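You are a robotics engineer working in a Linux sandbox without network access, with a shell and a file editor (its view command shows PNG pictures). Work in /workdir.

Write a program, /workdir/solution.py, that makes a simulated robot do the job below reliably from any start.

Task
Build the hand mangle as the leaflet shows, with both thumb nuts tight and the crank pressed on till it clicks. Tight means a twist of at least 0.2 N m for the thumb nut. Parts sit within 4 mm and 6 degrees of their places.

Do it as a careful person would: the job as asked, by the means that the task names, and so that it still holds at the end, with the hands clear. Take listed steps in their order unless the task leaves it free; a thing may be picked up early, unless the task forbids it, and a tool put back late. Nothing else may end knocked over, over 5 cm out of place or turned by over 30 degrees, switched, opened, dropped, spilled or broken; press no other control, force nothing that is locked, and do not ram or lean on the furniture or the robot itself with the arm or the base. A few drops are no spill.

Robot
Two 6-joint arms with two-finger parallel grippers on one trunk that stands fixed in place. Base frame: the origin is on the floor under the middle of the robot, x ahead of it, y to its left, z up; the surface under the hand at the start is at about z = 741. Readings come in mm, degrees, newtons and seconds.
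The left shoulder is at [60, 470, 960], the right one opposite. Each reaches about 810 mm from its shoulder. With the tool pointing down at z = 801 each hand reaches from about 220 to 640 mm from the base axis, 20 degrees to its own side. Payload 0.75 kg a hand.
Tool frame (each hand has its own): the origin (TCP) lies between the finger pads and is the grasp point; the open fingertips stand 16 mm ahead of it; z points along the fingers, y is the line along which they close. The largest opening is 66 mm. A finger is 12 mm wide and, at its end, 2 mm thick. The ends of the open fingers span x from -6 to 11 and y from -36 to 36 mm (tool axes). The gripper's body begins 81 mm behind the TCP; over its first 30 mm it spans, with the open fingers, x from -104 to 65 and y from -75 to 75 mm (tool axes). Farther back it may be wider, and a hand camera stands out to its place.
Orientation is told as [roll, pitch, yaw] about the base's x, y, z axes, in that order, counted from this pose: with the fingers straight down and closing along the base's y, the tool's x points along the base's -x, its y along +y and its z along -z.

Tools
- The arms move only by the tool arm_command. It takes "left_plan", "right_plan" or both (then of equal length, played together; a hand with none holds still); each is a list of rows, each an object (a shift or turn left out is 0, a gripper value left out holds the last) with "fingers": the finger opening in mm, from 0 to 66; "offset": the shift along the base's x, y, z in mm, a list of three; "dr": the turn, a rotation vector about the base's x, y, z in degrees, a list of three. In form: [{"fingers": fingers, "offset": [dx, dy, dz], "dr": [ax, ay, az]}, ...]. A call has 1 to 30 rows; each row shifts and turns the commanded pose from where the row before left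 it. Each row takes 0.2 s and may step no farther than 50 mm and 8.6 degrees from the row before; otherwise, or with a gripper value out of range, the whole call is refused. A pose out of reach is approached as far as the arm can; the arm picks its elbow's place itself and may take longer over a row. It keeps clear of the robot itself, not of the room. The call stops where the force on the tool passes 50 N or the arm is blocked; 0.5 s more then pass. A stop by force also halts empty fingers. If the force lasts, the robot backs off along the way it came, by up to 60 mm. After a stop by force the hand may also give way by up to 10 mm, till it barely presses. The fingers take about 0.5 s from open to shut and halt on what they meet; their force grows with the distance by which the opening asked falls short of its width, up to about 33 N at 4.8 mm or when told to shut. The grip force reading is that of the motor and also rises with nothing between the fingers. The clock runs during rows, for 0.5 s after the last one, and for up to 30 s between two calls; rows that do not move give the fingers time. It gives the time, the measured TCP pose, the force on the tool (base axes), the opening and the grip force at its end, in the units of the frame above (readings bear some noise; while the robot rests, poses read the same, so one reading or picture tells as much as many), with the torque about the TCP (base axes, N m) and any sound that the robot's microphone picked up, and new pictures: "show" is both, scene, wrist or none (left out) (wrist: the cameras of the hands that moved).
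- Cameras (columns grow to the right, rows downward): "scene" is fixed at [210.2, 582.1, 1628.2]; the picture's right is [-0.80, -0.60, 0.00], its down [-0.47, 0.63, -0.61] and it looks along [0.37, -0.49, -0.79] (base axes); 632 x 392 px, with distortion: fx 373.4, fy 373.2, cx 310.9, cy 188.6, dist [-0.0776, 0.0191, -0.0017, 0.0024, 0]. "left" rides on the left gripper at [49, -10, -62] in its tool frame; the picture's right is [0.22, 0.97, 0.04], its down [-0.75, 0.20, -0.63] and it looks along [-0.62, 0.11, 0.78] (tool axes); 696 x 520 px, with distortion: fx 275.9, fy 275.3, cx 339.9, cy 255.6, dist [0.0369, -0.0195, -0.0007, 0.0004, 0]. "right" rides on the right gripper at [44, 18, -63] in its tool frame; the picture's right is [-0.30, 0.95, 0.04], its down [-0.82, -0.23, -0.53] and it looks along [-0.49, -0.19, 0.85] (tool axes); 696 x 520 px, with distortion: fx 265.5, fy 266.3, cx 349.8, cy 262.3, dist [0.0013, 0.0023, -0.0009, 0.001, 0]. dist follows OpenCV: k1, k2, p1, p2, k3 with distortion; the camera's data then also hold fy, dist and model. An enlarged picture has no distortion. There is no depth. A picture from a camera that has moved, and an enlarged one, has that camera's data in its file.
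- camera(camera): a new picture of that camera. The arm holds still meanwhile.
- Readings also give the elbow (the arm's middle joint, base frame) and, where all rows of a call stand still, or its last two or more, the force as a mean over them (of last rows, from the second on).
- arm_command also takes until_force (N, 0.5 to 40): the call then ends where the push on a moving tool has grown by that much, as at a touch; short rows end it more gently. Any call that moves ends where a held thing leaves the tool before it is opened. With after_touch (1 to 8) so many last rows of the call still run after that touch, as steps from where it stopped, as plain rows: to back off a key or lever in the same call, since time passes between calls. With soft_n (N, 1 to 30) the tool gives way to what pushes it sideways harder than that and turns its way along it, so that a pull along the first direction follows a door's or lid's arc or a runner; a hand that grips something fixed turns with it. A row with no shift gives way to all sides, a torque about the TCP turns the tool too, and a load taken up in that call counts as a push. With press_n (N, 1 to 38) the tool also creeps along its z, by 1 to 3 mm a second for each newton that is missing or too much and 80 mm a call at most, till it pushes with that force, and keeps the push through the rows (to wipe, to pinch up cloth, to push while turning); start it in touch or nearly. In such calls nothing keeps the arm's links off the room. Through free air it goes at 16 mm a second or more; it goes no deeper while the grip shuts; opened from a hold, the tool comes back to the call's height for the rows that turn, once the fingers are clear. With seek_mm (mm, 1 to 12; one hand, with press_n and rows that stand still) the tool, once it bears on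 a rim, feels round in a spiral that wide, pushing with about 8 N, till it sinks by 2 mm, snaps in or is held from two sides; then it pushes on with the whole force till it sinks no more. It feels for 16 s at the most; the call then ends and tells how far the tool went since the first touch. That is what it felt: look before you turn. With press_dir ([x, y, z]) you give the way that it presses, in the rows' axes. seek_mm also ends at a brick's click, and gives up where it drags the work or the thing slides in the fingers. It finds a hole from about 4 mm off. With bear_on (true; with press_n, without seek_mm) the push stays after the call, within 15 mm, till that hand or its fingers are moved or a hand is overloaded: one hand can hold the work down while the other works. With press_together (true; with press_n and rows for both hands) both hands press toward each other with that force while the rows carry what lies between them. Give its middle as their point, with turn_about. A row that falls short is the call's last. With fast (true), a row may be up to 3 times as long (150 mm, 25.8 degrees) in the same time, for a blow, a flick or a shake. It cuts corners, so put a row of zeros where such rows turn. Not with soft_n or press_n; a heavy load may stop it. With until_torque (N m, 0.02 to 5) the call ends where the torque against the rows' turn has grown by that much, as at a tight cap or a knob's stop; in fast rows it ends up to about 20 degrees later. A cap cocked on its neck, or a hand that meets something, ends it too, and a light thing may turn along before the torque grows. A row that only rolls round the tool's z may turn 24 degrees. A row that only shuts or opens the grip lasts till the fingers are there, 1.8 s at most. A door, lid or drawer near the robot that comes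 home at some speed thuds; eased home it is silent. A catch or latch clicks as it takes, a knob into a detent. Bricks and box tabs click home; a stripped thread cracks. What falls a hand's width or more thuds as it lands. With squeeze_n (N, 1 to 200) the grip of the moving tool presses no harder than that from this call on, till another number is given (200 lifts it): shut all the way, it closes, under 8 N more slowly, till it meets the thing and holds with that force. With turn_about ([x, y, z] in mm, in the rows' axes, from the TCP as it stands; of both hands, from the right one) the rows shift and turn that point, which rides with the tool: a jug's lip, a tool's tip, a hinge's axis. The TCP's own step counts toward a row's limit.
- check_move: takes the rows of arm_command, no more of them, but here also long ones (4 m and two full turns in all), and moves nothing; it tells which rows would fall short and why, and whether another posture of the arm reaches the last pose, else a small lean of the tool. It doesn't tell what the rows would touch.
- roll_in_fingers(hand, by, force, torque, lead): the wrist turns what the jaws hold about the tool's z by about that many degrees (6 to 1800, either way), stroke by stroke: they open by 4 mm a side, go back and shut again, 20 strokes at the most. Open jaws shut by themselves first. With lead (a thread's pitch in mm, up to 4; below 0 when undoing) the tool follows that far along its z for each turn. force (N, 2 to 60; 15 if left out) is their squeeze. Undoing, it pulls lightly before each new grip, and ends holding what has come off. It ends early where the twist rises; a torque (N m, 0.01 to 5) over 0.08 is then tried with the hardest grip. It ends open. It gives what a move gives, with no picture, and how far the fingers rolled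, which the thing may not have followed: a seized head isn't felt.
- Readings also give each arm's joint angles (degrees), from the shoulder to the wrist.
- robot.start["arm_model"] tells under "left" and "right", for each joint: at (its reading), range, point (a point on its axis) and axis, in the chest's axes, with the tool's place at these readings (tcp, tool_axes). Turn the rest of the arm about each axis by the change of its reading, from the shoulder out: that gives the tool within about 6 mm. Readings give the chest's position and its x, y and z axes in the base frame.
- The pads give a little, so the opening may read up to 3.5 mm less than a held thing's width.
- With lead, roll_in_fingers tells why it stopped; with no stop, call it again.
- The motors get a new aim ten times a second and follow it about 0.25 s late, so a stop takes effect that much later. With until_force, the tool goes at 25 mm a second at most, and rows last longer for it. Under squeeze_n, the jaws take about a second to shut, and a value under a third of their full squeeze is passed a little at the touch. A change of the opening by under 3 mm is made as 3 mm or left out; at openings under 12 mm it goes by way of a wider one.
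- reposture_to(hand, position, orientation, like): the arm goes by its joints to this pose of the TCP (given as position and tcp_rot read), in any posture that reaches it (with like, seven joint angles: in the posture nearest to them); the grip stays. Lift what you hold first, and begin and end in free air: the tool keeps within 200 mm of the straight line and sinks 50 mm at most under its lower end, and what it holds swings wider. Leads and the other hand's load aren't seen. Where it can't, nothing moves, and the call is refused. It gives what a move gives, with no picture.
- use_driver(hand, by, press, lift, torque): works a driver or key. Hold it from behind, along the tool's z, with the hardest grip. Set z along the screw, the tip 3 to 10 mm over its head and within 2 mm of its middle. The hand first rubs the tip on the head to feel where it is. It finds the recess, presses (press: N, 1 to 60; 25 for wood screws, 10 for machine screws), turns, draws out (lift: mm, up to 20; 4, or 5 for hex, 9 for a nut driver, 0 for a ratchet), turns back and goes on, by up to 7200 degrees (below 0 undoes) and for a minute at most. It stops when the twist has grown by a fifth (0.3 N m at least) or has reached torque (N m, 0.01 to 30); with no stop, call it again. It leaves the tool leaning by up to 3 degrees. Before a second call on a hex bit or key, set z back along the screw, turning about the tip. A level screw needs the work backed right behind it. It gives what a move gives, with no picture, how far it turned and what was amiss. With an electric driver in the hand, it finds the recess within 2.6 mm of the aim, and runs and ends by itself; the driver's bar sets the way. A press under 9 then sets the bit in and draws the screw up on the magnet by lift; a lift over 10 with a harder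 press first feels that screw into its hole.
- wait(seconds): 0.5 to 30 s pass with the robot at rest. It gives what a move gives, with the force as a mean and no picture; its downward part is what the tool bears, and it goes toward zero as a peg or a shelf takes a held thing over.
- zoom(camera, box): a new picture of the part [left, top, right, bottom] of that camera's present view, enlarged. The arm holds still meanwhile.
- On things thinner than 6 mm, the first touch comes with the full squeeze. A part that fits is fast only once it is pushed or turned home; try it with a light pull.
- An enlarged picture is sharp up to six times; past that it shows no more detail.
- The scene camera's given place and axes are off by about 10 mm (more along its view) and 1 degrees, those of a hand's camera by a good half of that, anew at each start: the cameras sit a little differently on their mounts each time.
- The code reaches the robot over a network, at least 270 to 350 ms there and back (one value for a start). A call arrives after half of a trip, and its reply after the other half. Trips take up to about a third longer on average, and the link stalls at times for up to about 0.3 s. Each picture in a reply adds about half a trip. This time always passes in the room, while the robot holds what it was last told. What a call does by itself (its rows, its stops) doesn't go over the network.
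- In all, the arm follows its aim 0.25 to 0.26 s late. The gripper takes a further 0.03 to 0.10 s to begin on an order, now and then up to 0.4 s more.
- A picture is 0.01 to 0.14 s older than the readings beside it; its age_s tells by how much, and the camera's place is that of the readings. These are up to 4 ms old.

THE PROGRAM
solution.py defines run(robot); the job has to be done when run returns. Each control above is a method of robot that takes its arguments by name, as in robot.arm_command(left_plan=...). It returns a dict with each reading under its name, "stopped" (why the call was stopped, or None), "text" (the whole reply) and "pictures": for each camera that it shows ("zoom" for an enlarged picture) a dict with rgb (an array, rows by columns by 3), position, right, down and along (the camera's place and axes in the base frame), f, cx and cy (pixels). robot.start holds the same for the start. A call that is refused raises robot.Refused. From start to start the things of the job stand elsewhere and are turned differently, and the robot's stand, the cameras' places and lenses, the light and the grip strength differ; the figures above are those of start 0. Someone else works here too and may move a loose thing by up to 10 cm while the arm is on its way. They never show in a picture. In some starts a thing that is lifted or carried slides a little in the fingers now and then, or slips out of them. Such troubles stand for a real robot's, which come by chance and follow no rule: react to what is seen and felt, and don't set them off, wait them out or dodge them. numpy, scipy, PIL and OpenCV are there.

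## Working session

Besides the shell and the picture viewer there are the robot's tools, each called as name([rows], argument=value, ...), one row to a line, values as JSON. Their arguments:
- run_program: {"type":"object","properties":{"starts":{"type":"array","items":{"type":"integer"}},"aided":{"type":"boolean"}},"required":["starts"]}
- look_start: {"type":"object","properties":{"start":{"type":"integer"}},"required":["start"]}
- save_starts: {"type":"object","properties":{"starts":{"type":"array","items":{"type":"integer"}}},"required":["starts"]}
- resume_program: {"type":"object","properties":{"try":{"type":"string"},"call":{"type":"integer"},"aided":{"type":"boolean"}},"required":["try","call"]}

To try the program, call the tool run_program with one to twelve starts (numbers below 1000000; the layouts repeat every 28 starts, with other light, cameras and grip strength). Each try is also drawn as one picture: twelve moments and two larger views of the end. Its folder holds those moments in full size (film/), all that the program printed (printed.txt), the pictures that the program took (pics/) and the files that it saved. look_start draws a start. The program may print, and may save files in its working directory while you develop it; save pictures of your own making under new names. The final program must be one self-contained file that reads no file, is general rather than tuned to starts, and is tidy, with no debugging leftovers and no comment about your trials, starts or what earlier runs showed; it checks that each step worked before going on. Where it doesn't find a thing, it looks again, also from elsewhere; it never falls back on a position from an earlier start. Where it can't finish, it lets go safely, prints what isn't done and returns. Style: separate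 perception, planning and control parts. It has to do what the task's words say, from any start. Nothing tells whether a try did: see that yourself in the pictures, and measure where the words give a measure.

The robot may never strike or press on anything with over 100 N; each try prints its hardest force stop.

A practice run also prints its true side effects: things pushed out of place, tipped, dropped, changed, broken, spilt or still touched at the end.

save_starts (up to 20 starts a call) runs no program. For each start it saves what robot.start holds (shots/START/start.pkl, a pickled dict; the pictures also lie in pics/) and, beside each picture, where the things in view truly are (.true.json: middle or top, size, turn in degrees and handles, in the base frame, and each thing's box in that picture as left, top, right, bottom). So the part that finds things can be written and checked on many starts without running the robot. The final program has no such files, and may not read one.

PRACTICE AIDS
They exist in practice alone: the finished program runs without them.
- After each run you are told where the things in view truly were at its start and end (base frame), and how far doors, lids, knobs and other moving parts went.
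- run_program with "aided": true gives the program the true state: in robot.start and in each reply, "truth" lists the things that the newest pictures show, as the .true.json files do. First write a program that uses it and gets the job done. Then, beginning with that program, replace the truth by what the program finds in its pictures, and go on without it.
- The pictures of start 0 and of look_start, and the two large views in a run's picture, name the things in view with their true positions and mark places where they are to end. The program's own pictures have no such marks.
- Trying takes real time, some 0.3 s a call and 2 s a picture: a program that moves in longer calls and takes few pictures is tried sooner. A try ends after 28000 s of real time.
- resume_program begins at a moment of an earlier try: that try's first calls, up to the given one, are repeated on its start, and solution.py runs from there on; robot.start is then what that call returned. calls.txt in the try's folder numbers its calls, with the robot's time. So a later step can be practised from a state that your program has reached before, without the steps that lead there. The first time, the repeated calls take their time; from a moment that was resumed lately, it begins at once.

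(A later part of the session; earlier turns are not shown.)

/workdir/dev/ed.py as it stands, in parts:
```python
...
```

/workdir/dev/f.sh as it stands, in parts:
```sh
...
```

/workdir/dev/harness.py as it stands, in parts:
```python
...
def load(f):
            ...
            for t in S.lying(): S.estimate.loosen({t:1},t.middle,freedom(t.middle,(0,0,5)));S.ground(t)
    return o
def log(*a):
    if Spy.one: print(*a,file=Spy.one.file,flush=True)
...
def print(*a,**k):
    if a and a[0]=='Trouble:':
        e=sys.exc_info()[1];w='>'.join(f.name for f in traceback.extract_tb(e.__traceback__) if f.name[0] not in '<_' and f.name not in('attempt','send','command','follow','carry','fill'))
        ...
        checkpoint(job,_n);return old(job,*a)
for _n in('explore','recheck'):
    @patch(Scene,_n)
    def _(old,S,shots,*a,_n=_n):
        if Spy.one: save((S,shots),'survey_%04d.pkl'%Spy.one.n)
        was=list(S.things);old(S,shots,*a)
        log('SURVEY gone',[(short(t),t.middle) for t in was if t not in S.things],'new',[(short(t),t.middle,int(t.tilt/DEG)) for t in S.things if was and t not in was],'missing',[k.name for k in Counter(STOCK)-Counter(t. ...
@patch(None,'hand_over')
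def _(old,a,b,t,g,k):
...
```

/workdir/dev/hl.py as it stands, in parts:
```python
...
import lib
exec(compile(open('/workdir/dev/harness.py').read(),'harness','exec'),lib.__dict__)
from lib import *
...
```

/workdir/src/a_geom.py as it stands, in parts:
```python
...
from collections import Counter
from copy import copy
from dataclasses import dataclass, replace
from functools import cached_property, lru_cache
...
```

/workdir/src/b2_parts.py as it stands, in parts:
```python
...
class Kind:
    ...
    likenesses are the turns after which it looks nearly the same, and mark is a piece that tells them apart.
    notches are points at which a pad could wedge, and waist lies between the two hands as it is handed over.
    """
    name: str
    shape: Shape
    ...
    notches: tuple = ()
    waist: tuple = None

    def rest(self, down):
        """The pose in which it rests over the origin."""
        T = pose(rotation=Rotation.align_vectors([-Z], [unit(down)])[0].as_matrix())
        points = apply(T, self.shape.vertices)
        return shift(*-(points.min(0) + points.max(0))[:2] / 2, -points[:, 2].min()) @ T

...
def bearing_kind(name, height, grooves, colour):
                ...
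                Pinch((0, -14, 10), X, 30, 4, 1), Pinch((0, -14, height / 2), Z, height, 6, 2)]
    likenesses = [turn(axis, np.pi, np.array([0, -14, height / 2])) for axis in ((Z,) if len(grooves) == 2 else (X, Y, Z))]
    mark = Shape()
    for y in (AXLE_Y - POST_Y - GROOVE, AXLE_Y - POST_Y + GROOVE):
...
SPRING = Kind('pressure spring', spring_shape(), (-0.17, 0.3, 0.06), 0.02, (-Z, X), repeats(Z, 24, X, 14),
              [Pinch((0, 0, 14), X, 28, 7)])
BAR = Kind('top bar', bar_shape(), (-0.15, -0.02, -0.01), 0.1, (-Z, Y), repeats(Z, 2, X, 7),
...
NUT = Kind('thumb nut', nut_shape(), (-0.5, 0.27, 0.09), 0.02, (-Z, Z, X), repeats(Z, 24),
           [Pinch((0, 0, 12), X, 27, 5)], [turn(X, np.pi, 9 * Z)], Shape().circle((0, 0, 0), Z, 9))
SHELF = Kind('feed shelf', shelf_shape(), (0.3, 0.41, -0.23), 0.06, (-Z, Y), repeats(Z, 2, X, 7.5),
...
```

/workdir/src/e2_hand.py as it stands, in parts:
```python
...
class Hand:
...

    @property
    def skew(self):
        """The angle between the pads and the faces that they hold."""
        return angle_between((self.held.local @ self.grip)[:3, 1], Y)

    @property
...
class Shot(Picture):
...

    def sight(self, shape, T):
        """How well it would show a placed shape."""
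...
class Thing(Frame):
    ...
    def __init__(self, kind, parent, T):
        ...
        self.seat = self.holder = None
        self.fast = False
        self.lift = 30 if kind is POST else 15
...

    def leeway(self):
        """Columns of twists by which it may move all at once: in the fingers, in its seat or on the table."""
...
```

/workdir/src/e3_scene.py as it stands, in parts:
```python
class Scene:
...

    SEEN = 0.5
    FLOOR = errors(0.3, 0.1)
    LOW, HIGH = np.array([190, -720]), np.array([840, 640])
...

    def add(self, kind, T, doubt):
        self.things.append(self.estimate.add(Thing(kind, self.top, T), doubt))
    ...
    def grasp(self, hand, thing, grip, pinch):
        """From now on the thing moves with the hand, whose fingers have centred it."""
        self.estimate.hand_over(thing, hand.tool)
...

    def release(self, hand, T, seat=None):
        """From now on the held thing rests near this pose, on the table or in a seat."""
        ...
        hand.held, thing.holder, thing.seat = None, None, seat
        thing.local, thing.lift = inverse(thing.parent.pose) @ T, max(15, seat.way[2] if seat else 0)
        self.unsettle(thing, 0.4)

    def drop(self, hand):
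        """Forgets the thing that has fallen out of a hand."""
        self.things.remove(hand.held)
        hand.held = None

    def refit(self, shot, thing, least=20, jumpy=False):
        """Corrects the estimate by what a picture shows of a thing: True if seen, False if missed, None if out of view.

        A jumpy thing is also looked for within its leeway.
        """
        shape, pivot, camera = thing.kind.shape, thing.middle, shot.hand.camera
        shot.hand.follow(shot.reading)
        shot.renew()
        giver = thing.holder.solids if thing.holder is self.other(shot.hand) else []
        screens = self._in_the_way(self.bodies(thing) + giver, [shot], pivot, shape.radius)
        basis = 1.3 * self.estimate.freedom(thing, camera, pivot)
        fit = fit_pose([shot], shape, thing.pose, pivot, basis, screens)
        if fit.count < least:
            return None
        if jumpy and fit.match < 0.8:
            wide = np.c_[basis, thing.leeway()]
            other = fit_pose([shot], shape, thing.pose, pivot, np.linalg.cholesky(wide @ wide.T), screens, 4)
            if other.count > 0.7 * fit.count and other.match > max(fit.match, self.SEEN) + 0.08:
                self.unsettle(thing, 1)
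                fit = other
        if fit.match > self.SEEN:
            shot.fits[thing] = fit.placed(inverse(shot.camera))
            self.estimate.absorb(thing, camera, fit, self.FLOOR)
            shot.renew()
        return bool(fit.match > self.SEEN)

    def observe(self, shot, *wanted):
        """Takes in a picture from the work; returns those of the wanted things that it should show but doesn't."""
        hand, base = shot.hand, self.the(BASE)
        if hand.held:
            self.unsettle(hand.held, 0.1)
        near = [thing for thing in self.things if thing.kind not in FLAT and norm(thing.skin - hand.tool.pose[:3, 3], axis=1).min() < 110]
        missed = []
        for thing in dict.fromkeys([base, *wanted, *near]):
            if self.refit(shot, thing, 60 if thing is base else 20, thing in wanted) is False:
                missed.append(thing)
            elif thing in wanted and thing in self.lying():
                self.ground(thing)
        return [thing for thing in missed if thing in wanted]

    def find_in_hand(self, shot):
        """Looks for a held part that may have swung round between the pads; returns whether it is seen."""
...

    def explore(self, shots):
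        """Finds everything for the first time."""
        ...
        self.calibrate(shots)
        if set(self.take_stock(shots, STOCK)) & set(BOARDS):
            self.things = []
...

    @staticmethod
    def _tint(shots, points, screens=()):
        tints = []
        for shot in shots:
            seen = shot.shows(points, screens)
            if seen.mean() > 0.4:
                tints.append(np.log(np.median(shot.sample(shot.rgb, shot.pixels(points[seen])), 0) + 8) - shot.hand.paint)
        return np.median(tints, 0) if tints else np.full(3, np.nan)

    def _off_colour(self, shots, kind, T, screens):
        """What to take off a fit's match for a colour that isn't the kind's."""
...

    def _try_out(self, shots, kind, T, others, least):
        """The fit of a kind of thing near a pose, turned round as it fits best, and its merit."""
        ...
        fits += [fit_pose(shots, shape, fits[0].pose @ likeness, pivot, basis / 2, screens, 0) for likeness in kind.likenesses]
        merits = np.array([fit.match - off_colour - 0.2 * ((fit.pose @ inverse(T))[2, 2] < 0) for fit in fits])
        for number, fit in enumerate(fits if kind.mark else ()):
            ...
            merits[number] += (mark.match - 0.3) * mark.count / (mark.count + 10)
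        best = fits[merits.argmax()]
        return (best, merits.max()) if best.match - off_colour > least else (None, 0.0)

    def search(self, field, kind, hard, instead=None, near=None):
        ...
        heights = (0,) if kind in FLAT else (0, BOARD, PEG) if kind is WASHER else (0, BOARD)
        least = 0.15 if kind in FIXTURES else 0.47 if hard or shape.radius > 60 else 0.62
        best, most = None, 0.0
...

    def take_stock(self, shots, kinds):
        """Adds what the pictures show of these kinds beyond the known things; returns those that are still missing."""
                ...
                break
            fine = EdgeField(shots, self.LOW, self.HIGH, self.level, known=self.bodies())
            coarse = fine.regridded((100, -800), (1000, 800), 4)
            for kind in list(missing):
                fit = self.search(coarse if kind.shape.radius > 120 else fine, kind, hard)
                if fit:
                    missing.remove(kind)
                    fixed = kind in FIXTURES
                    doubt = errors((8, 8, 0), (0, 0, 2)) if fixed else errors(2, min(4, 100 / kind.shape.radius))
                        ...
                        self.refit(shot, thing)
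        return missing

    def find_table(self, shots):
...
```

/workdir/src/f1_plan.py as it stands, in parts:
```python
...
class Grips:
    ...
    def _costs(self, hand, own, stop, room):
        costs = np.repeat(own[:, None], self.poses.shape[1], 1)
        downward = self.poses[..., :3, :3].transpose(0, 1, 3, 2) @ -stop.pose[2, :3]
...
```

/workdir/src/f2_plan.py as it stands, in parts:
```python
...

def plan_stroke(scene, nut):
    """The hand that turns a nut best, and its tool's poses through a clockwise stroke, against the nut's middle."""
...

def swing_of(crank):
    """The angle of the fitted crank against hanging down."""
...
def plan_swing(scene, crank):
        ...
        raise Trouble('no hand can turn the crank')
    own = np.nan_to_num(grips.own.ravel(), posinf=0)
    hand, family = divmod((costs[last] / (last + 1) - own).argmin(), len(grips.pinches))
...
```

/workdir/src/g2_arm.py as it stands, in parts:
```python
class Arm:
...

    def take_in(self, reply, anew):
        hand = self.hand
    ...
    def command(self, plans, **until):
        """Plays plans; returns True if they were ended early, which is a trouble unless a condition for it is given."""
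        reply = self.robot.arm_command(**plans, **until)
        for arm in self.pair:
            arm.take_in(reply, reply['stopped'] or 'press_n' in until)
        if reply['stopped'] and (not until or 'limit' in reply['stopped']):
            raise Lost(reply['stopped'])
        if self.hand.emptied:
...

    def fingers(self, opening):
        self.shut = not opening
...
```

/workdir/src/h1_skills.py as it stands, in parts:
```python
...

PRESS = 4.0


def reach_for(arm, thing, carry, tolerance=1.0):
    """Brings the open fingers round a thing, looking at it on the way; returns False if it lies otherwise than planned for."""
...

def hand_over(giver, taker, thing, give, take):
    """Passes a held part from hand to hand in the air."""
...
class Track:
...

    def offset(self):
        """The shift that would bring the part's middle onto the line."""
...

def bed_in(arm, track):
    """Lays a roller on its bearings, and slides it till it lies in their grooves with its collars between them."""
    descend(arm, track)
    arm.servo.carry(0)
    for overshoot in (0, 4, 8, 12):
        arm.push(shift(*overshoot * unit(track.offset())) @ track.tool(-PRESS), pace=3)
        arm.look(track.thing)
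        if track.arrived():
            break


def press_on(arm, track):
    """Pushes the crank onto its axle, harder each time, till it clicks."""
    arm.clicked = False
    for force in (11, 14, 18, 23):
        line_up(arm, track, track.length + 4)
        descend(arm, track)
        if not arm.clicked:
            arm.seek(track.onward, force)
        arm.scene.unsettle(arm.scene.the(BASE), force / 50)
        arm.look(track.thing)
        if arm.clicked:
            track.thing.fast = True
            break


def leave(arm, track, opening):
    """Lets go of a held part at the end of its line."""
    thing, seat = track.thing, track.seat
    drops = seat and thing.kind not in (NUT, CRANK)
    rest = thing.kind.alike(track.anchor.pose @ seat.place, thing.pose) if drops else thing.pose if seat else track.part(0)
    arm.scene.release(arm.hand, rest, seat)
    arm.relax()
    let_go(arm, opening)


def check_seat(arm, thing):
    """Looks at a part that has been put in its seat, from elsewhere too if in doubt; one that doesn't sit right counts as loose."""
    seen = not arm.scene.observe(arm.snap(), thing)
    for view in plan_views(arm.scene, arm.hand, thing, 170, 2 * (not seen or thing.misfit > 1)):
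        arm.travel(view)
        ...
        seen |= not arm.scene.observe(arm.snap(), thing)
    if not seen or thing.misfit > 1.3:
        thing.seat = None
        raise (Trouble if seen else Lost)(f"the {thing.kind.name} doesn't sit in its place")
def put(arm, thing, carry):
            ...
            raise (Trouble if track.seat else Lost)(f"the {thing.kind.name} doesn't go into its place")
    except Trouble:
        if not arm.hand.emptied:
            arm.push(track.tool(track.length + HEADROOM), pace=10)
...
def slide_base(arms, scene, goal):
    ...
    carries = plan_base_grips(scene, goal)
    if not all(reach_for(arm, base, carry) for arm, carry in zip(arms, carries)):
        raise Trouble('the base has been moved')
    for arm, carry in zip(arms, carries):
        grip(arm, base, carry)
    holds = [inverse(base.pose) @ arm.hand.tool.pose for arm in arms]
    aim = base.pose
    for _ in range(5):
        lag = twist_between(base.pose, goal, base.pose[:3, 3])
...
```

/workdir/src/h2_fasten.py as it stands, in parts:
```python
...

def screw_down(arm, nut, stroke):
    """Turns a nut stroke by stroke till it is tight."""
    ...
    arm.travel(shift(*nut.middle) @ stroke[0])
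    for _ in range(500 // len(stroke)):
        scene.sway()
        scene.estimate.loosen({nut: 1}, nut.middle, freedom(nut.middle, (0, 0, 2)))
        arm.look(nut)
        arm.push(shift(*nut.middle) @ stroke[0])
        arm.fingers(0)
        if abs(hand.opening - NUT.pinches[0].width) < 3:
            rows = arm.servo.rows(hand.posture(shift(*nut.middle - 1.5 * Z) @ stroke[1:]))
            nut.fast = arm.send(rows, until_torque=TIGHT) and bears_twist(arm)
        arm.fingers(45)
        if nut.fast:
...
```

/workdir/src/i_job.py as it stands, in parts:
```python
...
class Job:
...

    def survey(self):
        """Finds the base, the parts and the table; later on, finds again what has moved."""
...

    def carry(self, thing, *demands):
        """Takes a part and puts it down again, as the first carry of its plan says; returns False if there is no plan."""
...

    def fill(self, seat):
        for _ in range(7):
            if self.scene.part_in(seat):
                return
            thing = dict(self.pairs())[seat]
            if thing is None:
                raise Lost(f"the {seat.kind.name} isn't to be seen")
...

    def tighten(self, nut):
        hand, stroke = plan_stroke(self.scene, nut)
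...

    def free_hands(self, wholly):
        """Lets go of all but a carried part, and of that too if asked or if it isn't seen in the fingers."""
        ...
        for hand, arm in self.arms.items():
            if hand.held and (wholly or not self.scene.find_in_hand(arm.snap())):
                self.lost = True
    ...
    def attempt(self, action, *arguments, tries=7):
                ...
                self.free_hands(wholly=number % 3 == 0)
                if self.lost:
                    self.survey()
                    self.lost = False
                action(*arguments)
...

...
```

```bash
cd /workdir/dev; cp -r ../src ../src_bak_$(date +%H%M); python - <<'E'
from ed import *
sub('a_geom',"from copy import copy\n","from contextlib import contextmanager\nfrom copy import copy\n")
# parts
sub('b2',"""    notches are points at which a pad could wedge, and waist lies between the two hands as it is handed over.
""","""    notches are points at which a pad could wedge, and waist lies between the two hands as it is handed over.
    least_match is how well its edges have to match a picture for it to count as seen.
""")
sub('b2',"""    waist: tuple = None

""","""    waist: tuple = None
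    least_match: float = 0.5

    def shown_by(self, fit):
        return fit.match > self.least_match

""")
sub('b2',"""    likenesses = [turn(axis, np.pi, np.array([0, -14, height / 2])) for axis in ((Z,) if len(grooves) == 2 else (X, Y, Z))]
""","""    middle, rolls = np.array([0, -14, height / 2]), range(0, 360 // len(grooves), 90 if abs(height - 30) < 5 else 180)
    likenesses = [turn(Y, roll * DEG, middle) @ turn(Z, yaw, middle) for roll in rolls for yaw in (0, np.pi)][1:]
""")
sub('b2',"[Pinch((0, 0, 14), X, 28, 7)])","[Pinch((0, 0, 14), X, 28, 7)], least_match=0.38)")
sub('b2',"Shape().circle((0, 0, 0), Z, 9))","Shape().circle((0, 0, 0), Z, 9), least_match=0.43)")
# thing
sub('e2',"""it is fast once screwed or clicked on, and comes clear when it is raised by its lift.\"\"\"""","""it comes clear when it is raised by its lift.

    It is fast once screwed or clicked on, and missed when a picture or a grip has failed to find it in its place.
    \"\"\"""")
sub('e2',"self.fast = False","self.fast = self.missed = False")
sub('e2',"""    def leeway(self):""","""    def guises(self):
        \"\"\"Poses that it may have instead: swung round between the pads or on its axle, or like one that it was mistaken for.\"\"\"
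        if self.holder:
            return [self.parent.pose @ turn(Y, angle * DEG, (PAD_MIDDLE, 0, 10)) @ self.local for angle in range(-90, 91, 12)]
        if self.seat:
            return [self.pose @ turn(X, angle * DEG) for angle in range(12, 360, 12) if self.kind is CRANK]
        return [self.pose @ likeness for likeness in self.kind.likenesses]

    def leeway(self):""")
# scene
sub('e3',"    SEEN = 0.5\n","")
between('e3','        """From now on the thing moves with the hand, whose','    def release','''        """From now on the thing moves with the hand, whose fingers have squared and centred it."""
        self.estimate.hand_over(thing, hand.tool)
        hand.held, hand.grip, hand.pinch, thing.holder, thing.seat = thing, grip, pinch, hand, None
        skew, touch = hand.skew, apply(thing.local @ grip, (PAD_MIDDLE, 0, FINGERTIP - pinch.depth))
        thing.local = shift(y=-touch[1]) @ turn(unit(np.cross((thing.local @ grip)[:3, 1], Y)), skew, touch) @ thing.local
        self.unsettle(thing, 0.3 + min(skew / (12 * DEG), 1))

''')
between('e3','    def drop(self, hand):','    def explore','''    def drop(self, hand):
        """Notes that the held thing has fallen out of a hand, to somewhere near the table below."""
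        thing = hand.held
        self.release(hand, shift(*thing.middle[:2], self.level) @ thing.kind.rest(thing.kind.downs[0]))
        thing.missed = True

    def refit(self, shot, thing, least=20, jumpy=False):
        """Corrects the estimate if a picture shows a thing, and returns the fit, or None if it is out of view.

        A jumpy thing is also looked for within its leeway.
        """
        kind, pivot, camera = thing.kind, thing.middle, shot.hand.camera
        giver = thing.holder.solids if thing.holder is self.other(shot.hand) else []
        with shot.moment():
            screens = self._in_the_way(self.bodies(thing) + giver, [shot], pivot, kind.shape.radius)
            basis = 1.3 * self.estimate.freedom(thing, camera, pivot)
            fit = fit_pose([shot], kind.shape, thing.pose, pivot, basis, screens)
            if fit.count < least:
                return None
            if jumpy and fit.match < 0.8:
                wide = np.c_[basis, thing.leeway()]
                other = fit_pose([shot], kind.shape, thing.pose, pivot, np.linalg.cholesky(wide @ wide.T), screens, 4)
                if other.count > 0.7 * fit.count and other.match > max(fit.match + 0.08, kind.least_match + 0.04):
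                    self.unsettle(thing, 1)
                    fit = other
            if kind.shown_by(fit):
                shot.fits[thing] = fit.placed(inverse(shot.camera))
                self.estimate.absorb(thing, camera, fit, self.FLOOR)
        return fit

    def reconsider(self, shots, thing):
        """Tries the other poses that a thing may have; returns True if one of them is taken for being clearly better."""
        shape, poses = thing.kind.shape, [thing.pose, *thing.guises()]
        if len(poses) == 1:
            return False
        screens = self._in_the_way(self.bodies(thing), shots, thing.middle, 2 * shape.radius)
        pivots = [apply(T, shape.middle) for T in poses]
        fits = [fit_pose(shots, shape, T, pivot, freedom(pivot, 3, 4), screens, 1) for T, pivot in zip(poses, pivots)]
        merits = np.array([self._merit(shots, thing.kind, fit, screens) * fit.count / (fit.count + 20) for fit in fits])
        best = fits[merits.argmax()]
        if merits.max() < merits[0] + 0.1 or best.match < max(fits[0].match, thing.kind.least_match + 0.1):
            return False
        thing.local = inverse(thing.parent.pose) @ best.pose
        self.estimate.fade(thing, 0, errors(2, 3))
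        return True

    def observe(self, shot, *wanted):
        """Takes in a picture from the work; returns those of the wanted things that are missed.

        The base is judged together with the parts on it.
        """
        hand, base = shot.hand, self.the(BASE)
        if hand.held:
            self.unsettle(hand.held, 0.1)
        near = [thing for thing in self.things if thing.kind not in FLAT and norm(thing.skin - hand.tool.pose[:3, 3], axis=1).min() < 110]
        evidence = 0.0
        for thing in dict.fromkeys([base, *wanted, *near]):
            fit = self.refit(shot, thing, 60 if thing is base else 20, thing in wanted)
            if fit and thing in wanted and (thing in self.lying() or not thing.kind.shown_by(fit)) and self.reconsider([shot], thing):
                fit = self.refit(shot, thing)
            if not fit:
                continue
            if thing in wanted and thing is not base:
                thing.missed = not thing.kind.shown_by(fit)
                if thing in self.lying() and not thing.missed:
                    self.ground(thing)
            elif thing.loose:
                thing.missed |= fit.count > 150 and fit.match < 0.25
            else:
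                evidence += fit.count * (fit.match - thing.kind.least_match)
        base.missed = evidence < -20
        return [thing for thing in wanted if thing.missed]

    def stays(self, shots, thing):
        """Whether most of the best pictures show a thing in its place."""
        self.unsettle(thing, 0.2)
        views = sorted(shots, key=lambda shot: -shot.sight(thing.kind.shape, thing.pose))[:4]
        if thing.seat:
            self.reconsider(views, thing)
        fits = [self.refit(shot, thing) for shot in views]
        return sum(1 if thing.kind.shown_by(fit) else -1 for fit in fits if fit) >= 0

    def recheck(self, shots):
        """Finds the base and the loose things again; returns the parts that were not in their places."""
        base = self.the(BASE)
        if not self.stays(shots, base):
            field = EdgeField(shots, self.LOW, self.HIGH, self.level, 4)
            base.local = inverse(self.top.pose) @ field.scan(BASE.shape, np.eye(4), 2 * np.pi)[0][1]
            self.unsettle(base, 1)
            if not self.stays(shots, base):
                raise Lost("the base isn't to be seen")
        gone = [thing for thing in self.lying() if thing.missed or not self.stays(shots, thing)]
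        return self.find_anew(shots, gone) + [thing for thing in self.things if thing.seat and thing.missed]

    def find_anew(self, shots, gone):
        """Searches the table for these things, and returns them as they are found; one that shows nowhere is kept where it was."""
        self.things = [thing for thing in self.things if thing not in gone]
        known = len(self.things)
        self.take_stock(shots)
        for thing in gone:
            if thing.kind in self.missing():
                self.things.append(thing)
        return self.things[known:]

''')
sub('e3',"""        if set(self.take_stock(shots, STOCK)) & set(BOARDS):""","""        self.take_stock(shots)
        if set(self.missing()) & set(BOARDS):""")
sub('e3',"""                shot.hand.follow(shot.reading)
                for thing, fit in shot.fits.items():
                    shot.renew()
                    self.estimate.absorb(thing, shot.hand.camera, fit.placed(shot.camera), self.FLOOR)
""","""                with shot.moment():
                    for thing, fit in shot.fits.items():
                        self.estimate.absorb(thing, shot.hand.camera, fit.placed(shot.camera), self.FLOOR)
                        shot.renew()
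""")
sub('e3',"""    def add(self, kind, T, doubt):""","""    def missing(self):
        return list((Counter(STOCK) - Counter(thing.kind for thing in self.things)).elements())

    def add(self, kind, T, doubt):""")
sub('e3',"""    def _try_out(self""","""    @staticmethod
    def _merit(shots, kind, fit, screens):
        \"\"\"A fit's match, with what the kind's mark adds to it or takes off.\"\"\"
        if not kind.mark:
            return fit.match
        mark = refine_pose(shots, kind.mark, fit.pose, fit.pose, fit.pivot, freedom(fit.pivot, 0.2, 20 / kind.shape.radius),
                           screens + kind.shape.placed(fit.pose), (3,))
        return fit.match + (mark.match - 0.3) * mark.count / (mark.count + 10)

    def _try_out(self""")
between('e3',"        merits = np.array([fit.match - off_colour - 0.2","        best = fits[merits.argmax()]\n        return (best","""        merits = np.array([self._merit(shots, kind, fit, screens) - off_colour - 0.2 * ((fit.pose @ inverse(T))[2, 2] < 0.5) for fit in fits])
""")
sub('e3',"0.47 if hard or shape.radius > 60 else 0.62","kind.least_match - 0.03 if hard or shape.radius > 60 else 0.62")
between('e3',"    def take_stock","            fine = EdgeField",'''    def take_stock(self, shots):
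        """Adds what the pictures show of the missing things."""
        for hard in (False, False, True):
            if not self.missing():
                break
''')
sub('e3',"for kind in list(missing):","for kind in self.missing():")
sub('e3',"                    missing.remove(kind)\n","")
sub('e3',"        return missing\n","")
sub('e2',"""    def sight(self, shape, T):""","""    @contextmanager
    def moment(self):
        \"\"\"Puts the estimate of the hand back for a while to the posture in which the picture was taken.\"\"\"
        now = self.hand.joints.reading
        self.hand.follow(self.reading)
        self.renew()
        yield
        self.renew()
        self.hand.follow(now)

    def sight(self, shape, T):""")
# arm
sub('g2',"""        reply = self.robot.arm_command(**plans, **until)
""","""        try:
            reply = self.robot.arm_command(**plans, **until)
        except self.robot.Refused as refusal:
            raise Trouble(f'a move is refused: {refusal}') from refusal
""")
sub('g2',"""    def fingers(self""","""    def bear(self, force):
        \"\"\"Keeps pressing with this force, by a command that goes the way in which the soft joints yield to it.\"\"\"
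        lever = self.hand.linkage.jacobian(self.reading, self.hand.tool.pose[:3, 3])[:3]
        way = unit(lever @ (Servo.GIVE * (force @ lever)))
        self.send(20 * [{}], press_n=float(force @ way), press_dir=way.tolist(), bear_on=True)

    def fingers(self""")
sub('g2',"""    def take_in(self""","""    @property
    def other(self):
        return next(arm for arm in self.pair if arm is not self)

    def take_in(self""")
# skills
between('h1','def reach_for','def hand_over','''def close_in(arm, thing, carry, tolerance):
    """Brings the open fingers round a thing, looking at it on the way; returns False if it lies otherwise than planned for."""
    hand, planned = arm.hand, carry.tool(thing.pose)
    arm.scene.unsettle(thing, 0.15)
    for back in (30, 0):
        arm.look(thing)
        change = twist_between(planned, carry.tool(thing.pose), planned[:3, 3])
        if max(norm(change[:3]) / 8, norm(change[3:]) / (6 * DEG)) > tolerance:
            return False
        if back:
            arm.glide(carry.tool(thing.pose) @ shift(z=-back))
    tool = carry.tool(thing.pose)
    on_floor = Room(arm.scene).clearance(hand, tool[None], hand.bulk())[1][0] < 1.5
    arm.push(shift(z=-2.0 * on_floor) @ tool)
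    if norm((hand.tool.pose - tool)[:3, 3]) > 5:
        raise Trouble(f'the fingers are held up on their way round the {thing.kind.name}')
    return True


def reach_for(arm, thing, carry, tolerance=1.0):
    """Goes to a thing and closes in on it; where that doesn't work out, the hand draws back again."""
    standoff, there = carry.tool(thing.pose) @ shift(z=-STANDOFF), False
    arm.fingers(carry.source.opening(carry.pinch))
    arm.travel(standoff)
    try:
        there = close_in(arm, thing, carry, tolerance)
    finally:
        if not there:
            arm.push(standoff, pace=15)
    return there


def grip(arm, thing, carry):
    """Shuts the fingers, and makes sure that they stop at the thing's width."""
    arm.fingers(0)
    width = arm.hand.opening
    if not max(carry.pinch.width - 5, 1) < width < carry.pinch.width + 2:
        let_go(arm, carry.source.opening(carry.pinch))
        thing.missed = True
        raise Lost(f'the fingers close to {width:.0f} mm on the {thing.kind.name}')


def let_go(arm, opening):
    arm.fingers(opening)
    arm.servo.carry(0)
    arm.glide(arm.aim @ shift(z=-20), arm.aim @ shift(z=-STANDOFF + 15), pace=12)


def draw_up(arm, height):
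    """Lifts a part off its guide in short steps, steering back onto the line so that it doesn't jam; returns whether it comes."""
    start, trim = arm.hand.tool.pose, np.zeros(2)
    for _ in range(int(height / 5)):
        gone = (arm.hand.tool.pose - start)[:3, 3]
        if gone[2] > height - 7:
            return True
        trim = np.clip(trim - 0.7 * gone[:2], -7, 7)
        arm.push(shift(*trim, min(gone[2] + 12, height)) @ start)
    arm.push(start)
    return False


def pick(arm, thing, carry):
    """Takes a part up; a roller that lies too far out for the shoulder is first drawn nearer."""
    if not reach_for(arm, thing, carry):
        return
    grip(arm, thing, carry)
    arm.scene.grasp(arm.hand, thing, carry.grip, carry.pinch)
    overload = arm.hand.linkage.burden(arm.reading, thing.kind.mass) - 0.92
    if overload > 0.015:
        axle, tool = thing.pose[:3, :3] @ thing.kind.axle * (1, 1, 0), arm.hand.tool.pose
        inward = axle * np.sign(axle @ (arm.hand.linkage.shoulder - tool[:3, 3]))
        arm.push(shift(z=6) @ tool, shift(*6 * Z + 600 * overload * inward) @ tool)
    arm.servo.carry(thing.kind.mass)
    if thing.lift < 20:
        arm.glide(shift(z=thing.lift + HEADROOM) @ arm.hand.tool.pose, pace=9)
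    elif not draw_up(arm, thing.lift + HEADROOM):
        arm.scene.release(arm.hand, carry.source.pose)
        raise Trouble(f'the {thing.kind.name} sticks')
    arm.look(thing)
    thing.lift = 15


''')
sub('e3',"""        thing.local, thing.lift = inverse(thing.parent.pose) @ T, max(15, seat.way[2] if seat else 0)""","""        thing.local, thing.lift = inverse(thing.parent.pose) @ T, max(thing.lift, seat.way[2] if seat else 0)""")
between('h1','def bed_in','def check_seat','''def bed_in(arm, track):
    """Lays a roller on its bearings and lets it sink into their grooves; if a collar rides up, slides it toward the low end."""
    descend(arm, track)
    arm.servo.carry(0)
    for overshoot in (0, 8, 12, 16):
        axle = track.thing.pose[:3, 0]
        slope = axle @ track.onward
        way = axle * np.sign(slope) if abs(slope) > 0.9 * DEG else unit(track.offset())
        arm.push(shift(*overshoot * way) @ track.tool(-PRESS), pace=3)
        arm.relax()
        arm.fingers(arm.hand.pinch.width + 5)
        arm.fingers(0)
        arm.scene.unsettle(track.thing, 0.5)
        arm.look(track.thing)
        if track.arrived():
            break


@contextmanager
def held_down(arm):
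    """Has a hand bear down on the base meanwhile, so that it doesn't slide."""
    base, hold = arm.scene.the(BASE), plan_brace(arm.scene, arm.hand)
    arm.fingers(0)
    arm.travel(base.pose @ hold @ shift(z=-STANDOFF))
    arm.look(base)
    try:
        arm.push(base.pose @ hold @ shift(z=-20), base.pose @ hold @ shift(z=PRESS))
        arm.bear(-BRACE * Z)
        yield
    finally:
        let_go(arm, 13)


def press_on(arm, track):
    """Pushes the crank onto its axle, harder each time, till it clicks."""
    base, arm.clicked = arm.scene.the(BASE), False
    with held_down(arm.other):
        for force in (12, 16, 21, 28):
            arm.scene.unsettle(base, 0.2)
            arm.look(track.thing, base)
            line_up(arm, track, track.length + 4)
            descend(arm, track)
            if not arm.clicked:
                arm.seek(track.onward, force)
            if arm.clicked:
                track.thing.fast = True
                break


def leave(arm, track, opening):
    """Lets go of a held part at the end of its line."""
    arm.scene.release(arm.hand, track.rest(), track.seat)
    arm.relax()
    let_go(arm, opening)


''')
sub('h1',"PRESS = 4.0\n","PRESS = 4.0\nBRACE = 22.0\n")
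sub('h1',"""    def offset(self):""","""    def rest(self):
        \"\"\"The pose in which the part comes to rest when it is let go at the end of the line.\"\"\"
        if not self.seat:
            return self.part(0)
        place, kind = self.anchor.pose @ self.seat.place, self.thing.kind
        if kind is CRANK:
            return pose(place[:3, 3], self.part(0)[:3, :3])
        return self.thing.pose if kind is NUT else kind.alike(place, self.thing.pose)

    def offset(self):""")
sub('h1',"""    if not seen or thing.misfit > 1.3:
""","""    thing.missed = not seen
    if not seen or thing.misfit > 1.3:
""")
sub('h1',"""    except Trouble:
        if not arm.hand.emptied:""","""    except Trouble:
        if not arm.hand.emptied and not thing.fast:""")
sub('h1',"""    if not all(reach_for(arm, base, carry) for arm, carry in zip(arms, carries)):
        raise Trouble('the base has been moved')
    for arm, carry in zip(arms, carries):
        grip(arm, base, carry)
""","""    for arm, carry in zip(arms, carries):
        if not reach_for(arm, base, carry):
            raise Trouble('the base has been moved')
        grip(arm, base, carry)
""")
between('h2','''    for _ in range(500 // len(stroke)):''','def swing','''    try:
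        for _ in range(500 // len(stroke)):
            nut.fast = nut.fast or turn_once(arm, nut, stroke)
    finally:
        let_go(arm, 45)
    if not nut.fast:
        raise Trouble("a thumb nut doesn't get tight")


''')
sub('h2','def screw_down','''def turn_once(arm, nut, stroke):
    """Gives a nut one stroke; returns True if it has got tight, and else goes back for the next."""
    scene, hand = arm.scene, arm.hand
    scene.sway()
    scene.estimate.loosen({nut: 1}, nut.middle, freedom(nut.middle, (0, 0, 2)))
    arm.look(nut, scene.the(BASE))
    arm.push(shift(*nut.middle) @ stroke[0])
    arm.fingers(0)
    if abs(hand.opening - NUT.pinches[0].width) < 3:
        rows = arm.servo.rows(hand.posture(shift(*nut.middle - 1.5 * Z) @ stroke[1:]))
        if arm.send(rows, until_torque=TIGHT) and bears_twist(arm):
            return True
    arm.fingers(45)
    back = hand.posture(shift(*nut.middle) @ stroke)
    arm.follow(back[norm(back - arm.reading, axis=1).argmin()::-1])
    arm.servo.learn(arm.reading)
    return False


def screw_down''')
# planning
sub('f1',"costs = np.repeat(own[:, None], self.poses.shape[1], 1)","costs = np.repeat(own[:, None] * (3 if stop.seat else 1), self.poses.shape[1], 1)")
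sub('f2',"own = np.nan_to_num(grips.own.ravel(), posinf=0)","own = 3 * np.nan_to_num(grips.own.ravel(), posinf=0)")
sub('f2','def plan_stroke','''def plan_brace(scene, hand):
    """The pose, against the base, in which the shut fingertips of a hand bear on a front corner of its plate."""
    corner = shift(-POST_X * np.sign(hand.linkage.shoulder[1]), -40, 12)
    holds = np.array([corner @ leaning(0, 0, 0, *angles) @ shift(-PAD_MIDDLE, 0, -FINGERTIP)
                      for angles in itertools.product(range(0, 360, 20), (15, 25, 35, 45), range(0, 360, 30))])
    path = [scene.the(BASE).pose @ holds @ shift(z=-back) for back in (0, 25, STANDOFF)]
    costs = shortfall(Linkage.slack(hand.posture(np.array(path))).min(0), 2, 0.7) + (lean_of(holds[:, :3, 2]) / (30 * DEG)) ** 2
    room = Room(scene, scene.the(BASE), extra=scene.the(BASE).solids[1:] + scene.other(hand).solids)
    good = np.isfinite(costs)
    if good.any():
        costs[good] += 4 * shortfall(np.min([room.clearance(hand, tools[good], hand.gripper.balls(13))[0] for tools in path], 0), 18, 6)
    if np.isinf(costs.min()):
        raise Trouble(f"the {hand.name} hand can't hold the base down")
    return holds[costs.argmin()]


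def plan_stroke''')
# job
between('i_job','    def survey(self):','    def carry(','''    def close_ups(self, things):
        """Pictures of some things from nearby and from several sides."""
        for hand, arm in self.arms.items():
            for thing in () if hand.held else things:
                for view in plan_views(self.scene, hand, thing, 160 + 0.8 * thing.kind.shape.radius, 3):
                    self.arm_for(hand).travel(view)
                    yield arm.snap()

    def survey(self):
        """Finds the base, the parts and the table; later on, finds again what has moved, and takes a closer look at that."""
        scene, first, shots = self.scene, len(self.scene.things) < 2, []
        for hand in reversed(self.arms):
            if not hand.held:
                pictures = self.tour(hand)
                if first:
                    hand.align_camera(pictures)
                shots += [Shot(hand, data) for data in pictures]
        if first:
            scene.explore(shots)
        doubtful = [] if first else scene.recheck(shots)
        shots += self.close_ups(doubtful + [scene.the(board) for board in BOARDS if scene.missing()])
        scene.find_anew(shots, [thing for thing in doubtful if thing.loose or not scene.stays(shots, thing)])
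        for thing in scene.things:
            thing.missed = False
        self.lost = False

''')
between('i_job','    def tighten(self, nut):','    def free_hands','''    def tighten(self, seat):
        nut = self.fill(seat)
        hand, stroke = plan_stroke(self.scene, nut)
        screw_down(self.arm_for(hand), nut, stroke)

    def hang(self, seat):
        crank = self.fill(seat)
        for _ in range(6):
            if abs(swing_of(crank)) < 3.5 * DEG:
                return
            carry, angle = plan_swing(self.scene, crank)
            swing(self.arm_for(carry.hand), crank, carry, angle)
        raise Trouble("the crank doesn't hang down")

''')
sub('i_job',"""    def fill(self, seat):
        for _ in range(7):
            if self.scene.part_in(seat):
                return
""","""    def fill(self, seat):
        \"\"\"Brings a part into a seat unless there is one, and returns it.\"\"\"
        for _ in range(7):
            if self.scene.part_in(seat):
                return self.scene.part_in(seat)
""")
sub('i_job',"not self.scene.find_in_hand(arm.snap())","self.scene.observe(arm.snap(), hand.held)")
sub('i_job',"""                if self.lost:
                    self.survey()
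                    self.lost = False
""","""                if self.lost or any(thing.missed for thing in self.scene.things):
                    self.survey()
""")
sub('i_job',"""            for part in map(self.scene.part_in, step):
                if part.kind in (NUT, CRANK):
                    self.attempt(self.tighten if part.kind is NUT else self.hang, part, tries=4)
""","""            for seat in step:
                if seat.kind in (NUT, CRANK):
                    self.attempt(self.tighten if seat.kind is NUT else self.hang, seat, tries=4)
""")
sub('/workdir/dev/harness.py',"""    return o
def log""","""    for t in S.things: t.__dict__.setdefault('missed',False)
    return o
def log""")
sub('/workdir/dev/harness.py',"for _n in('explore','recheck'):","for _n in('explore','find_anew'):")
sub('/workdir/dev/harness.py',"""        if Spy.one: save((S,shots),'survey_%04d.pkl'%Spy.one.n)
        was=list(S.things);old(S,shots,*a)""","""        if a and not a[0] and not S.missing(): return []
        if Spy.one: save((S,shots,*a),'survey_%04d.pkl'%Spy.one.n)
        was=list(S.things);r=old(S,shots,*a)""")
sub('/workdir/dev/harness.py',"""Counter(t.kind for t in S.things)])
""","""Counter(t.kind for t in S.things)]);return r
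""")
E
cat hl.py; sed -n '/^def turn/,/^def inverse/p' ../src/a_geom.py; grep -n "take_stock\|find_in_hand\|SEEN" *.py ../src/*.py | cut -c1-100
```

```text
from lib import *
import lib
exec(compile(open('/workdir/dev/harness.py').read(),'harness','exec'),lib.__dict__)
from lib import *
def rundir(r): return sorted(glob.glob('/workdir/runs/%s*'%r))[0]
def turn(axis, angle, about=(0, 0, 0)):
    R = rotation_matrix(np.asarray(axis) * angle)
    return pose(about - R @ about, R)


def inverse(T):
st.py:21:        t=time.time();S,shots=make_scene(k);t1=time.time();miss=S.take_stock(shots,STOCK);S
st2.py:4:    t=time.time();S,shots=make_scene(k);t1=time.time();o0={h:H.joints.offsets/DEG for h,H i
st3.py:3:    S,shots=make_scene(k);miss=S.take_stock(shots,STOCK);S.settle(shots);S.find_table(shots
../src/e3_scene.py:181:        self.take_stock(shots)
../src/e3_scene.py:191:        self.take_stock(shots)
../src/e3_scene.py:309:    def take_stock(self, shots):
```

```bash
cd /workdir/dev; python - <<'E'
from ed import *
sub('h1',"""    thing.missed = not seen
    if not seen or thing.misfit > 1.3:
        thing.seat = None
        raise (Trouble if seen else Lost)(f"the {thing.kind.name} doesn't sit in its place")
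""","""    thing.missed = not seen
    if thing.missed:
        raise Lost(f"the {thing.kind.name} doesn't show in its place")
    if thing.misfit > 1.3:
        thing.seat = None
        raise Trouble(f"the {thing.kind.name} doesn't sit in its place")
""")
E
sed -i 's/miss=S.take_stock(shots,STOCK)/S.take_stock(shots);miss=S.missing()/' st.py st3.py
cat > rc.py <<'E'
from hl import *
import lib,copy as cp
tot=Counter();rng=np.random.default_rng(0)
for d in sys.argv[1:]:
    L=open(rundir(d)+'/log.txt').read();import re
    for n in re.findall(r'^  #(\d+) (?:base [^|]*\| )?(?:beech|red|black|nut|long) ',L,re.M):
        S,shot,w=load(rundir(d)+'/look_%04d.pkl'%int(n))
        if not w or w[0] not in S.lying() or not w[0].kind.likenesses: continue
        t=w[0];S2,shot2,w2=load(rundir(d)+'/look_%04d.pkl'%int(n));f=S.refit(shot,t,20,True)
        if not f: continue
        tot['n']+=1
        if S.reconsider([shot],t): print(d,n,short(t),'FLIP %.2f>%.2f'%(f.match,S.refit(shot,t).match));continue
        t2=w2[0];i=rng.integers(len(t.kind.likenesses));t2.local=t2.local@t.kind.likenesses[i];f2=S2.refit(shot2,t2,20,True);r=S2.reconsider([shot2],t2)
        ok=norm(twist_between(t.kind.alike(t2.pose,t.pose),t.pose,t.middle)[3:])<.3;tot[short(t),bool(ok)]+=1
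        if not ok: print(d,n,short(t),i,'stuck %.2f vs %.2f'%(f2.match,f.match),r)
print(tot)
E
(python rc.py 041_start0 041_start1/ 041_start3 >a.txt 2>&1 &  python rc.py 041_start4 041_start5 041_start7 >b.txt 2>&1; wait); cat a.txt b.txt | cut -c1-330 | sed 's/041_start//' | tr '\n' ';'
```

```text
0 39 red 0 stuck 0.59 vs 0.96 False;0 52 red 0 stuck 0.63 vs 0.93 False;0 190 beech 3 stuck 0.79 vs 0.77 False;Traceback (most recent call last):;  File "/workdir/dev/rc.py", line 5, in <module>;    L=open(rundir(d)+'/log.txt').read();import re;      ~~~~^^^^^^^^^^^^^^^^^^^^^^;NotADirectoryError: [Errno 20] Not a directory: '/workdir/runs/1/calls.pkl/log.txt';4 322 beech FLIP 0.53>0.74;4 324 beech FLIP 0.76>0.80;4 331 beech FLIP 0.57>0.75;4 333 beech FLIP 0.53>0.83;4 339 beech FLIP 0.56>0.86;4 342 beech FLIP 0.58>0.83;4 344 beech FLIP 0.58>0.84;5 244 beech 4 stuck 0.67 vs 0.86 False;5 275 long 0 stuck 0.82 vs 0.85 False;5 683 nut 0 stuck 0.59 vs 0.62 False;7 69 nut 0 stuck 0.63 vs 0.68 False;7 75 nut 0 stuck 0.60 vs 0.59 False;7 271 beech 3 stuck 0.93 vs 0.90 False;Counter({'n': 81, ('beech', True): 20, ('red', True): 17, ('black', True): 14, ('nut', True): 14, ('long', True): 3, ('nut', False): 3, ('beech', False): 2, ('long', False): 1});
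```

```bash
cd /workdir/dev; (python rc.py 041_start1 041_start3 >a.txt 2>&1 & python - <<'E'
from hl import *
for n in (39,52):
    S,shot,w=load(rundir('041_start0')+'/look_%04d.pkl'%n);t=w[0];m=t.middle;t.local=t.local@t.kind.likenesses[0];f=S.refit(shot,t,20,True);print(t.middle-m,f.match)
    sc=S._in_the_way(S.bodies(t),[shot],t.middle,80)
    for T in (t.pose,*t.guises()):
        for fr,tr in ((3,1),(5,2)):
            f=fit_pose([shot],t.kind.shape,T,t.middle,freedom(t.middle,fr,4),sc,tr);print('  %.2f %.2f'%(f.match,S._merit([shot],t.kind,f,sc)),f.count,end='')
        print()
E
wait); cat a.txt | cut -c1-330 | sed 's/041_start//' | tr '\n' ';'
```

```text
1 41 beech 4 stuck 0.11 vs 0.10 False;1 336 beech 4 stuck 0.77 vs 0.46 True;1 376 beech 6 stuck 0.60 vs 0.49 True;1 430 beech 5 stuck 0.71 vs 0.84 False;1 512 long 0 stuck 0.85 vs 0.85 False;3 80 black 2 stuck 0.06 vs 0.04 False;3 319 beech FLIP 0.52>0.79;3 321 beech FLIP 0.44>0.83;3 361 beech FLIP 0.52>0.84;3 363 beech FLIP 0.44>0.81;3 402 beech FLIP 0.51>0.78;3 404 beech FLIP 0.44>0.83;3 443 beech FLIP 0.51>0.84;3 445 beech FLIP 0.45>0.81;Counter({'n': 53, ('beech', True): 15, ('black', True): 11, ('red', True): 10, ('beech', False): 4, ('long', True): 3, ('long', False): 1, ('black', False): 1});Traceback (most recent call last):
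  File "<stdin>", line 3, in <module>
  File "harness", line 107, in print
ValueError: The truth value of an array with more than one element is ambiguous. Use a.any() or a.all()
```

```bash
cd /workdir/dev; sed -i "s/if a and a\[0\]=='Trouble:':/if a and str(a[0])=='Trouble:':/" harness.py; cat > rc2.py <<'E'
from hl import *
for s,n,i in ((0,39,0),(1,334,None),(1,336,None),(5,244,4),(1,430,5)):
    S,shot,w=load(rundir('041_start%d'%s)+'/look_%04d.pkl'%n);t=w[0];m=t.middle
    if i is not None: t.local=t.local@t.kind.likenesses[i]
    f=S.refit(shot,t,20,True);print(s,n,t.middle-m,'%.2f'%f.match,int(t.tilt/DEG))
    sc=S._in_the_way(S.bodies(t),[shot],t.middle,80)
    for fr,tr in ((3,1),(5,2)):
        for T in (t.pose,*t.guises()):
            f=fit_pose([shot],t.kind.shape,T,t.middle,freedom(t.middle,fr,4),sc,tr);print('  %d/%d'%(100*f.match,100*S._merit([shot],t.kind,f,sc)),end='')
        print()
E
python rc2.py
```

```text
0 39 [-4.  26.7  0.4] 0.59 0
  58/51  38/21
  58/51  54/44Traceback (most recent call last):
  File "/workdir/dev/rc2.py", line 3, in <module>
    S,shot,w=load(rundir('041_start%d'%s)+'/look_%04d.pkl'%n);t=w[0];m=t.middle
             ~~~~^^^^^^^^^^^^^^^^^^^^^^^^^^^^^^^^^^^^^^^^^^^^
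  File "harness", line 18, in load
    o=Outline(pic,sh,T,screens,900)
     ^^^^^^^^^^^^
FileNotFoundError: [Errno 2] No such file or directory: '/workdir/runs/041_start1/look_0334.pkl'
```

```bash
cd /workdir/dev; python - <<'E'
from ed import *
sub('e3',"""            fit = self.refit(shot, thing, 60 if thing is base else 20, thing in wanted)
            if fit and thing in wanted and (thing in self.lying() or not thing.kind.shown_by(fit)) and self.reconsider([shot], thing):
""","""            if thing in wanted and thing in self.lying():
                self.reconsider([shot], thing)
            fit = self.refit(shot, thing, 60 if thing is base else 20, thing in wanted)
            if fit and thing in wanted and not thing.kind.shown_by(fit) and self.reconsider([shot], thing):
""")
sub('e3',"freedom(pivot, 3, 4), screens, 1) for T","freedom(pivot, 4, 4), screens) for T")
sub('/workdir/dev/rc.py',"f=S.refit(shot,t,20,True)\n","fl=S.reconsider([shot],t);f=S.refit(shot,t,20,True)\n")
sub('/workdir/dev/rc.py',"if S.reconsider([shot],t): print(d,n,short(t),'FLIP %.2f>%.2f'%(f.match,S.refit(shot,t).match))","if fl: print(d,n,short(t),'FLIP %.2f'%(f.match))")
sub('/workdir/dev/rc.py',"f2=S2.refit(shot2,t2,20,True);r=S2.reconsider([shot2],t2)","r=S2.reconsider([shot2],t2);f2=S2.refit(shot2,t2,20,True)")
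E
(python rc.py 041_start0 041_start1 041_start3 >a.txt 2>&1 &  python rc.py 041_start4 041_start5 041_start7 041_start13 >b.txt 2>&1; wait); cat a.txt b.txt | cut -c1-330 | sed 's/041_start//' | tr '\n' ';'
```

```text
0 190 beech 3 stuck 0.79 vs 0.77 False;1 41 beech 3 stuck 0.11 vs 0.10 False;1 336 beech 5 stuck 0.55 vs 0.46 False;1 376 beech 4 stuck 0.78 vs 0.49 False;1 512 long 0 stuck 0.85 vs 0.85 False;3 80 black 2 stuck 0.06 vs 0.04 False;3 319 beech FLIP 0.80;3 321 beech FLIP 0.83;3 361 beech FLIP 0.84;3 363 beech FLIP 0.82;3 402 beech FLIP 0.78;3 404 beech FLIP 0.84;3 443 beech FLIP 0.84;3 445 beech FLIP 0.82;Counter({'n': 77, ('beech', True): 22, ('red', True): 17, ('black', True): 15, ('long', True): 5, ('beech', False): 4, ('nut', True): 4, ('long', False): 1, ('black', False): 1});4 322 beech FLIP 0.81;4 324 beech FLIP 0.86;4 331 beech FLIP 0.73;4 333 beech FLIP 0.81;4 339 beech 3 stuck 0.46 vs 0.56 False;4 342 beech FLIP 0.70;4 344 beech FLIP 0.84;5 275 long 0 stuck 0.82 vs 0.85 False;5 277 long 0 stuck 0.81 vs 0.84 False;5 683 nut 0 stuck 0.59 vs 0.62 False;7 69 nut 0 stuck 0.63 vs 0.68 False;7 73 nut 0 stuck 0.63 vs 0.79 False;7 75 nut 0 stuck 0.60 vs 0.59 False;7 308 long 0 stuck 0.79 vs 0.80 False;13 199 beech 3 stuck 0.88 vs 0.86 False;13 280 long 0 stuck 0.90 vs 0.92 False;13 282 long 0 stuck 0.89 vs 0.92 False;Counter({'n': 113, ('beech', True): 28, ('red', True): 24, ('black', True): 23, ('nut', True): 20, ('long', False): 5, ('nut', False): 4, ('beech', False): 2, ('long', True): 1});
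```

```bash
cd /workdir/dev; bash f.sh 041_start1 333 337 374 377 410 418; sed -i 's/for s,n,i in .*/for s,n,i in ((1,336,None),(1,376,None),(4,339,None)):/; s/f=S.refit(shot,t,20,True);print(s,n,t.middle-m,.%.2f.%f.match,/print(s,n,t.middle,/; s/((3,1),(5,2))/((4,2),(6,3))/' rc2.py; python rc2.py; python lk.py 041 -2 -b 1:336 4:339 >/dev/null
```

```text
PICK beech right pinch (0, -28, 23) skew [0 0] lean 31/37 from [711.7 -395.4 736.2] to [489.1 -90.8 778.9] seat t674
 #334 R1 z1099 F-2 w44.1 
 #336 beech 46>47/292 | red 93/131 d2.8,0.4

 #374 R1 z1098 F1 w44.1 
 #376 beech 48>55/289 | red 92/150 d0.9,0.2

SURVEY gone [('beech', array([700.2, -392.6, 753.9]))] new [('beech', array([730.4, -397.8, 750.6]), 0)] missing []
PICK beech right pinch (0, -14, 23) skew [0 0] lean 30/29 from [716.8 -394.7 734] to [370 -476 735.4] table t842
 #413 R1 z1099 F1 w44.1 
 #415 beech 91/294 d0.5,0.9
 #416 R3 z792 F2 off 0.0,-2.1,1.0
 #417 beech 85/359 d0.6,1.0
 #418 R5 z765 F2 off -0.6,1.4,-0.8

1 336 [ 699.5 -394.5  754. ] 6
  47/48  43/22  55/46  44/84  52/52  51/51  54/48  41/32
  47/49  47/48  54/45  48/81  52/52  53/53  53/43  44/42
1 376 [ 699.8 -392.8  754. ] 6
  56/78  44/24  56/57  38/43  55/55  53/53  56/50  47/47
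  56/77  48/52  57/58  43/72  56/56  84/84  56/52  48/50
4 339 [ 732.9 -348.6  764.9] 93
  32/32  30/30  41/44  32/30  30/20  28/36  45/62  35/41
  35/35  31/31  42/43  33/33  31/20  31/40  47/64  40/75
```

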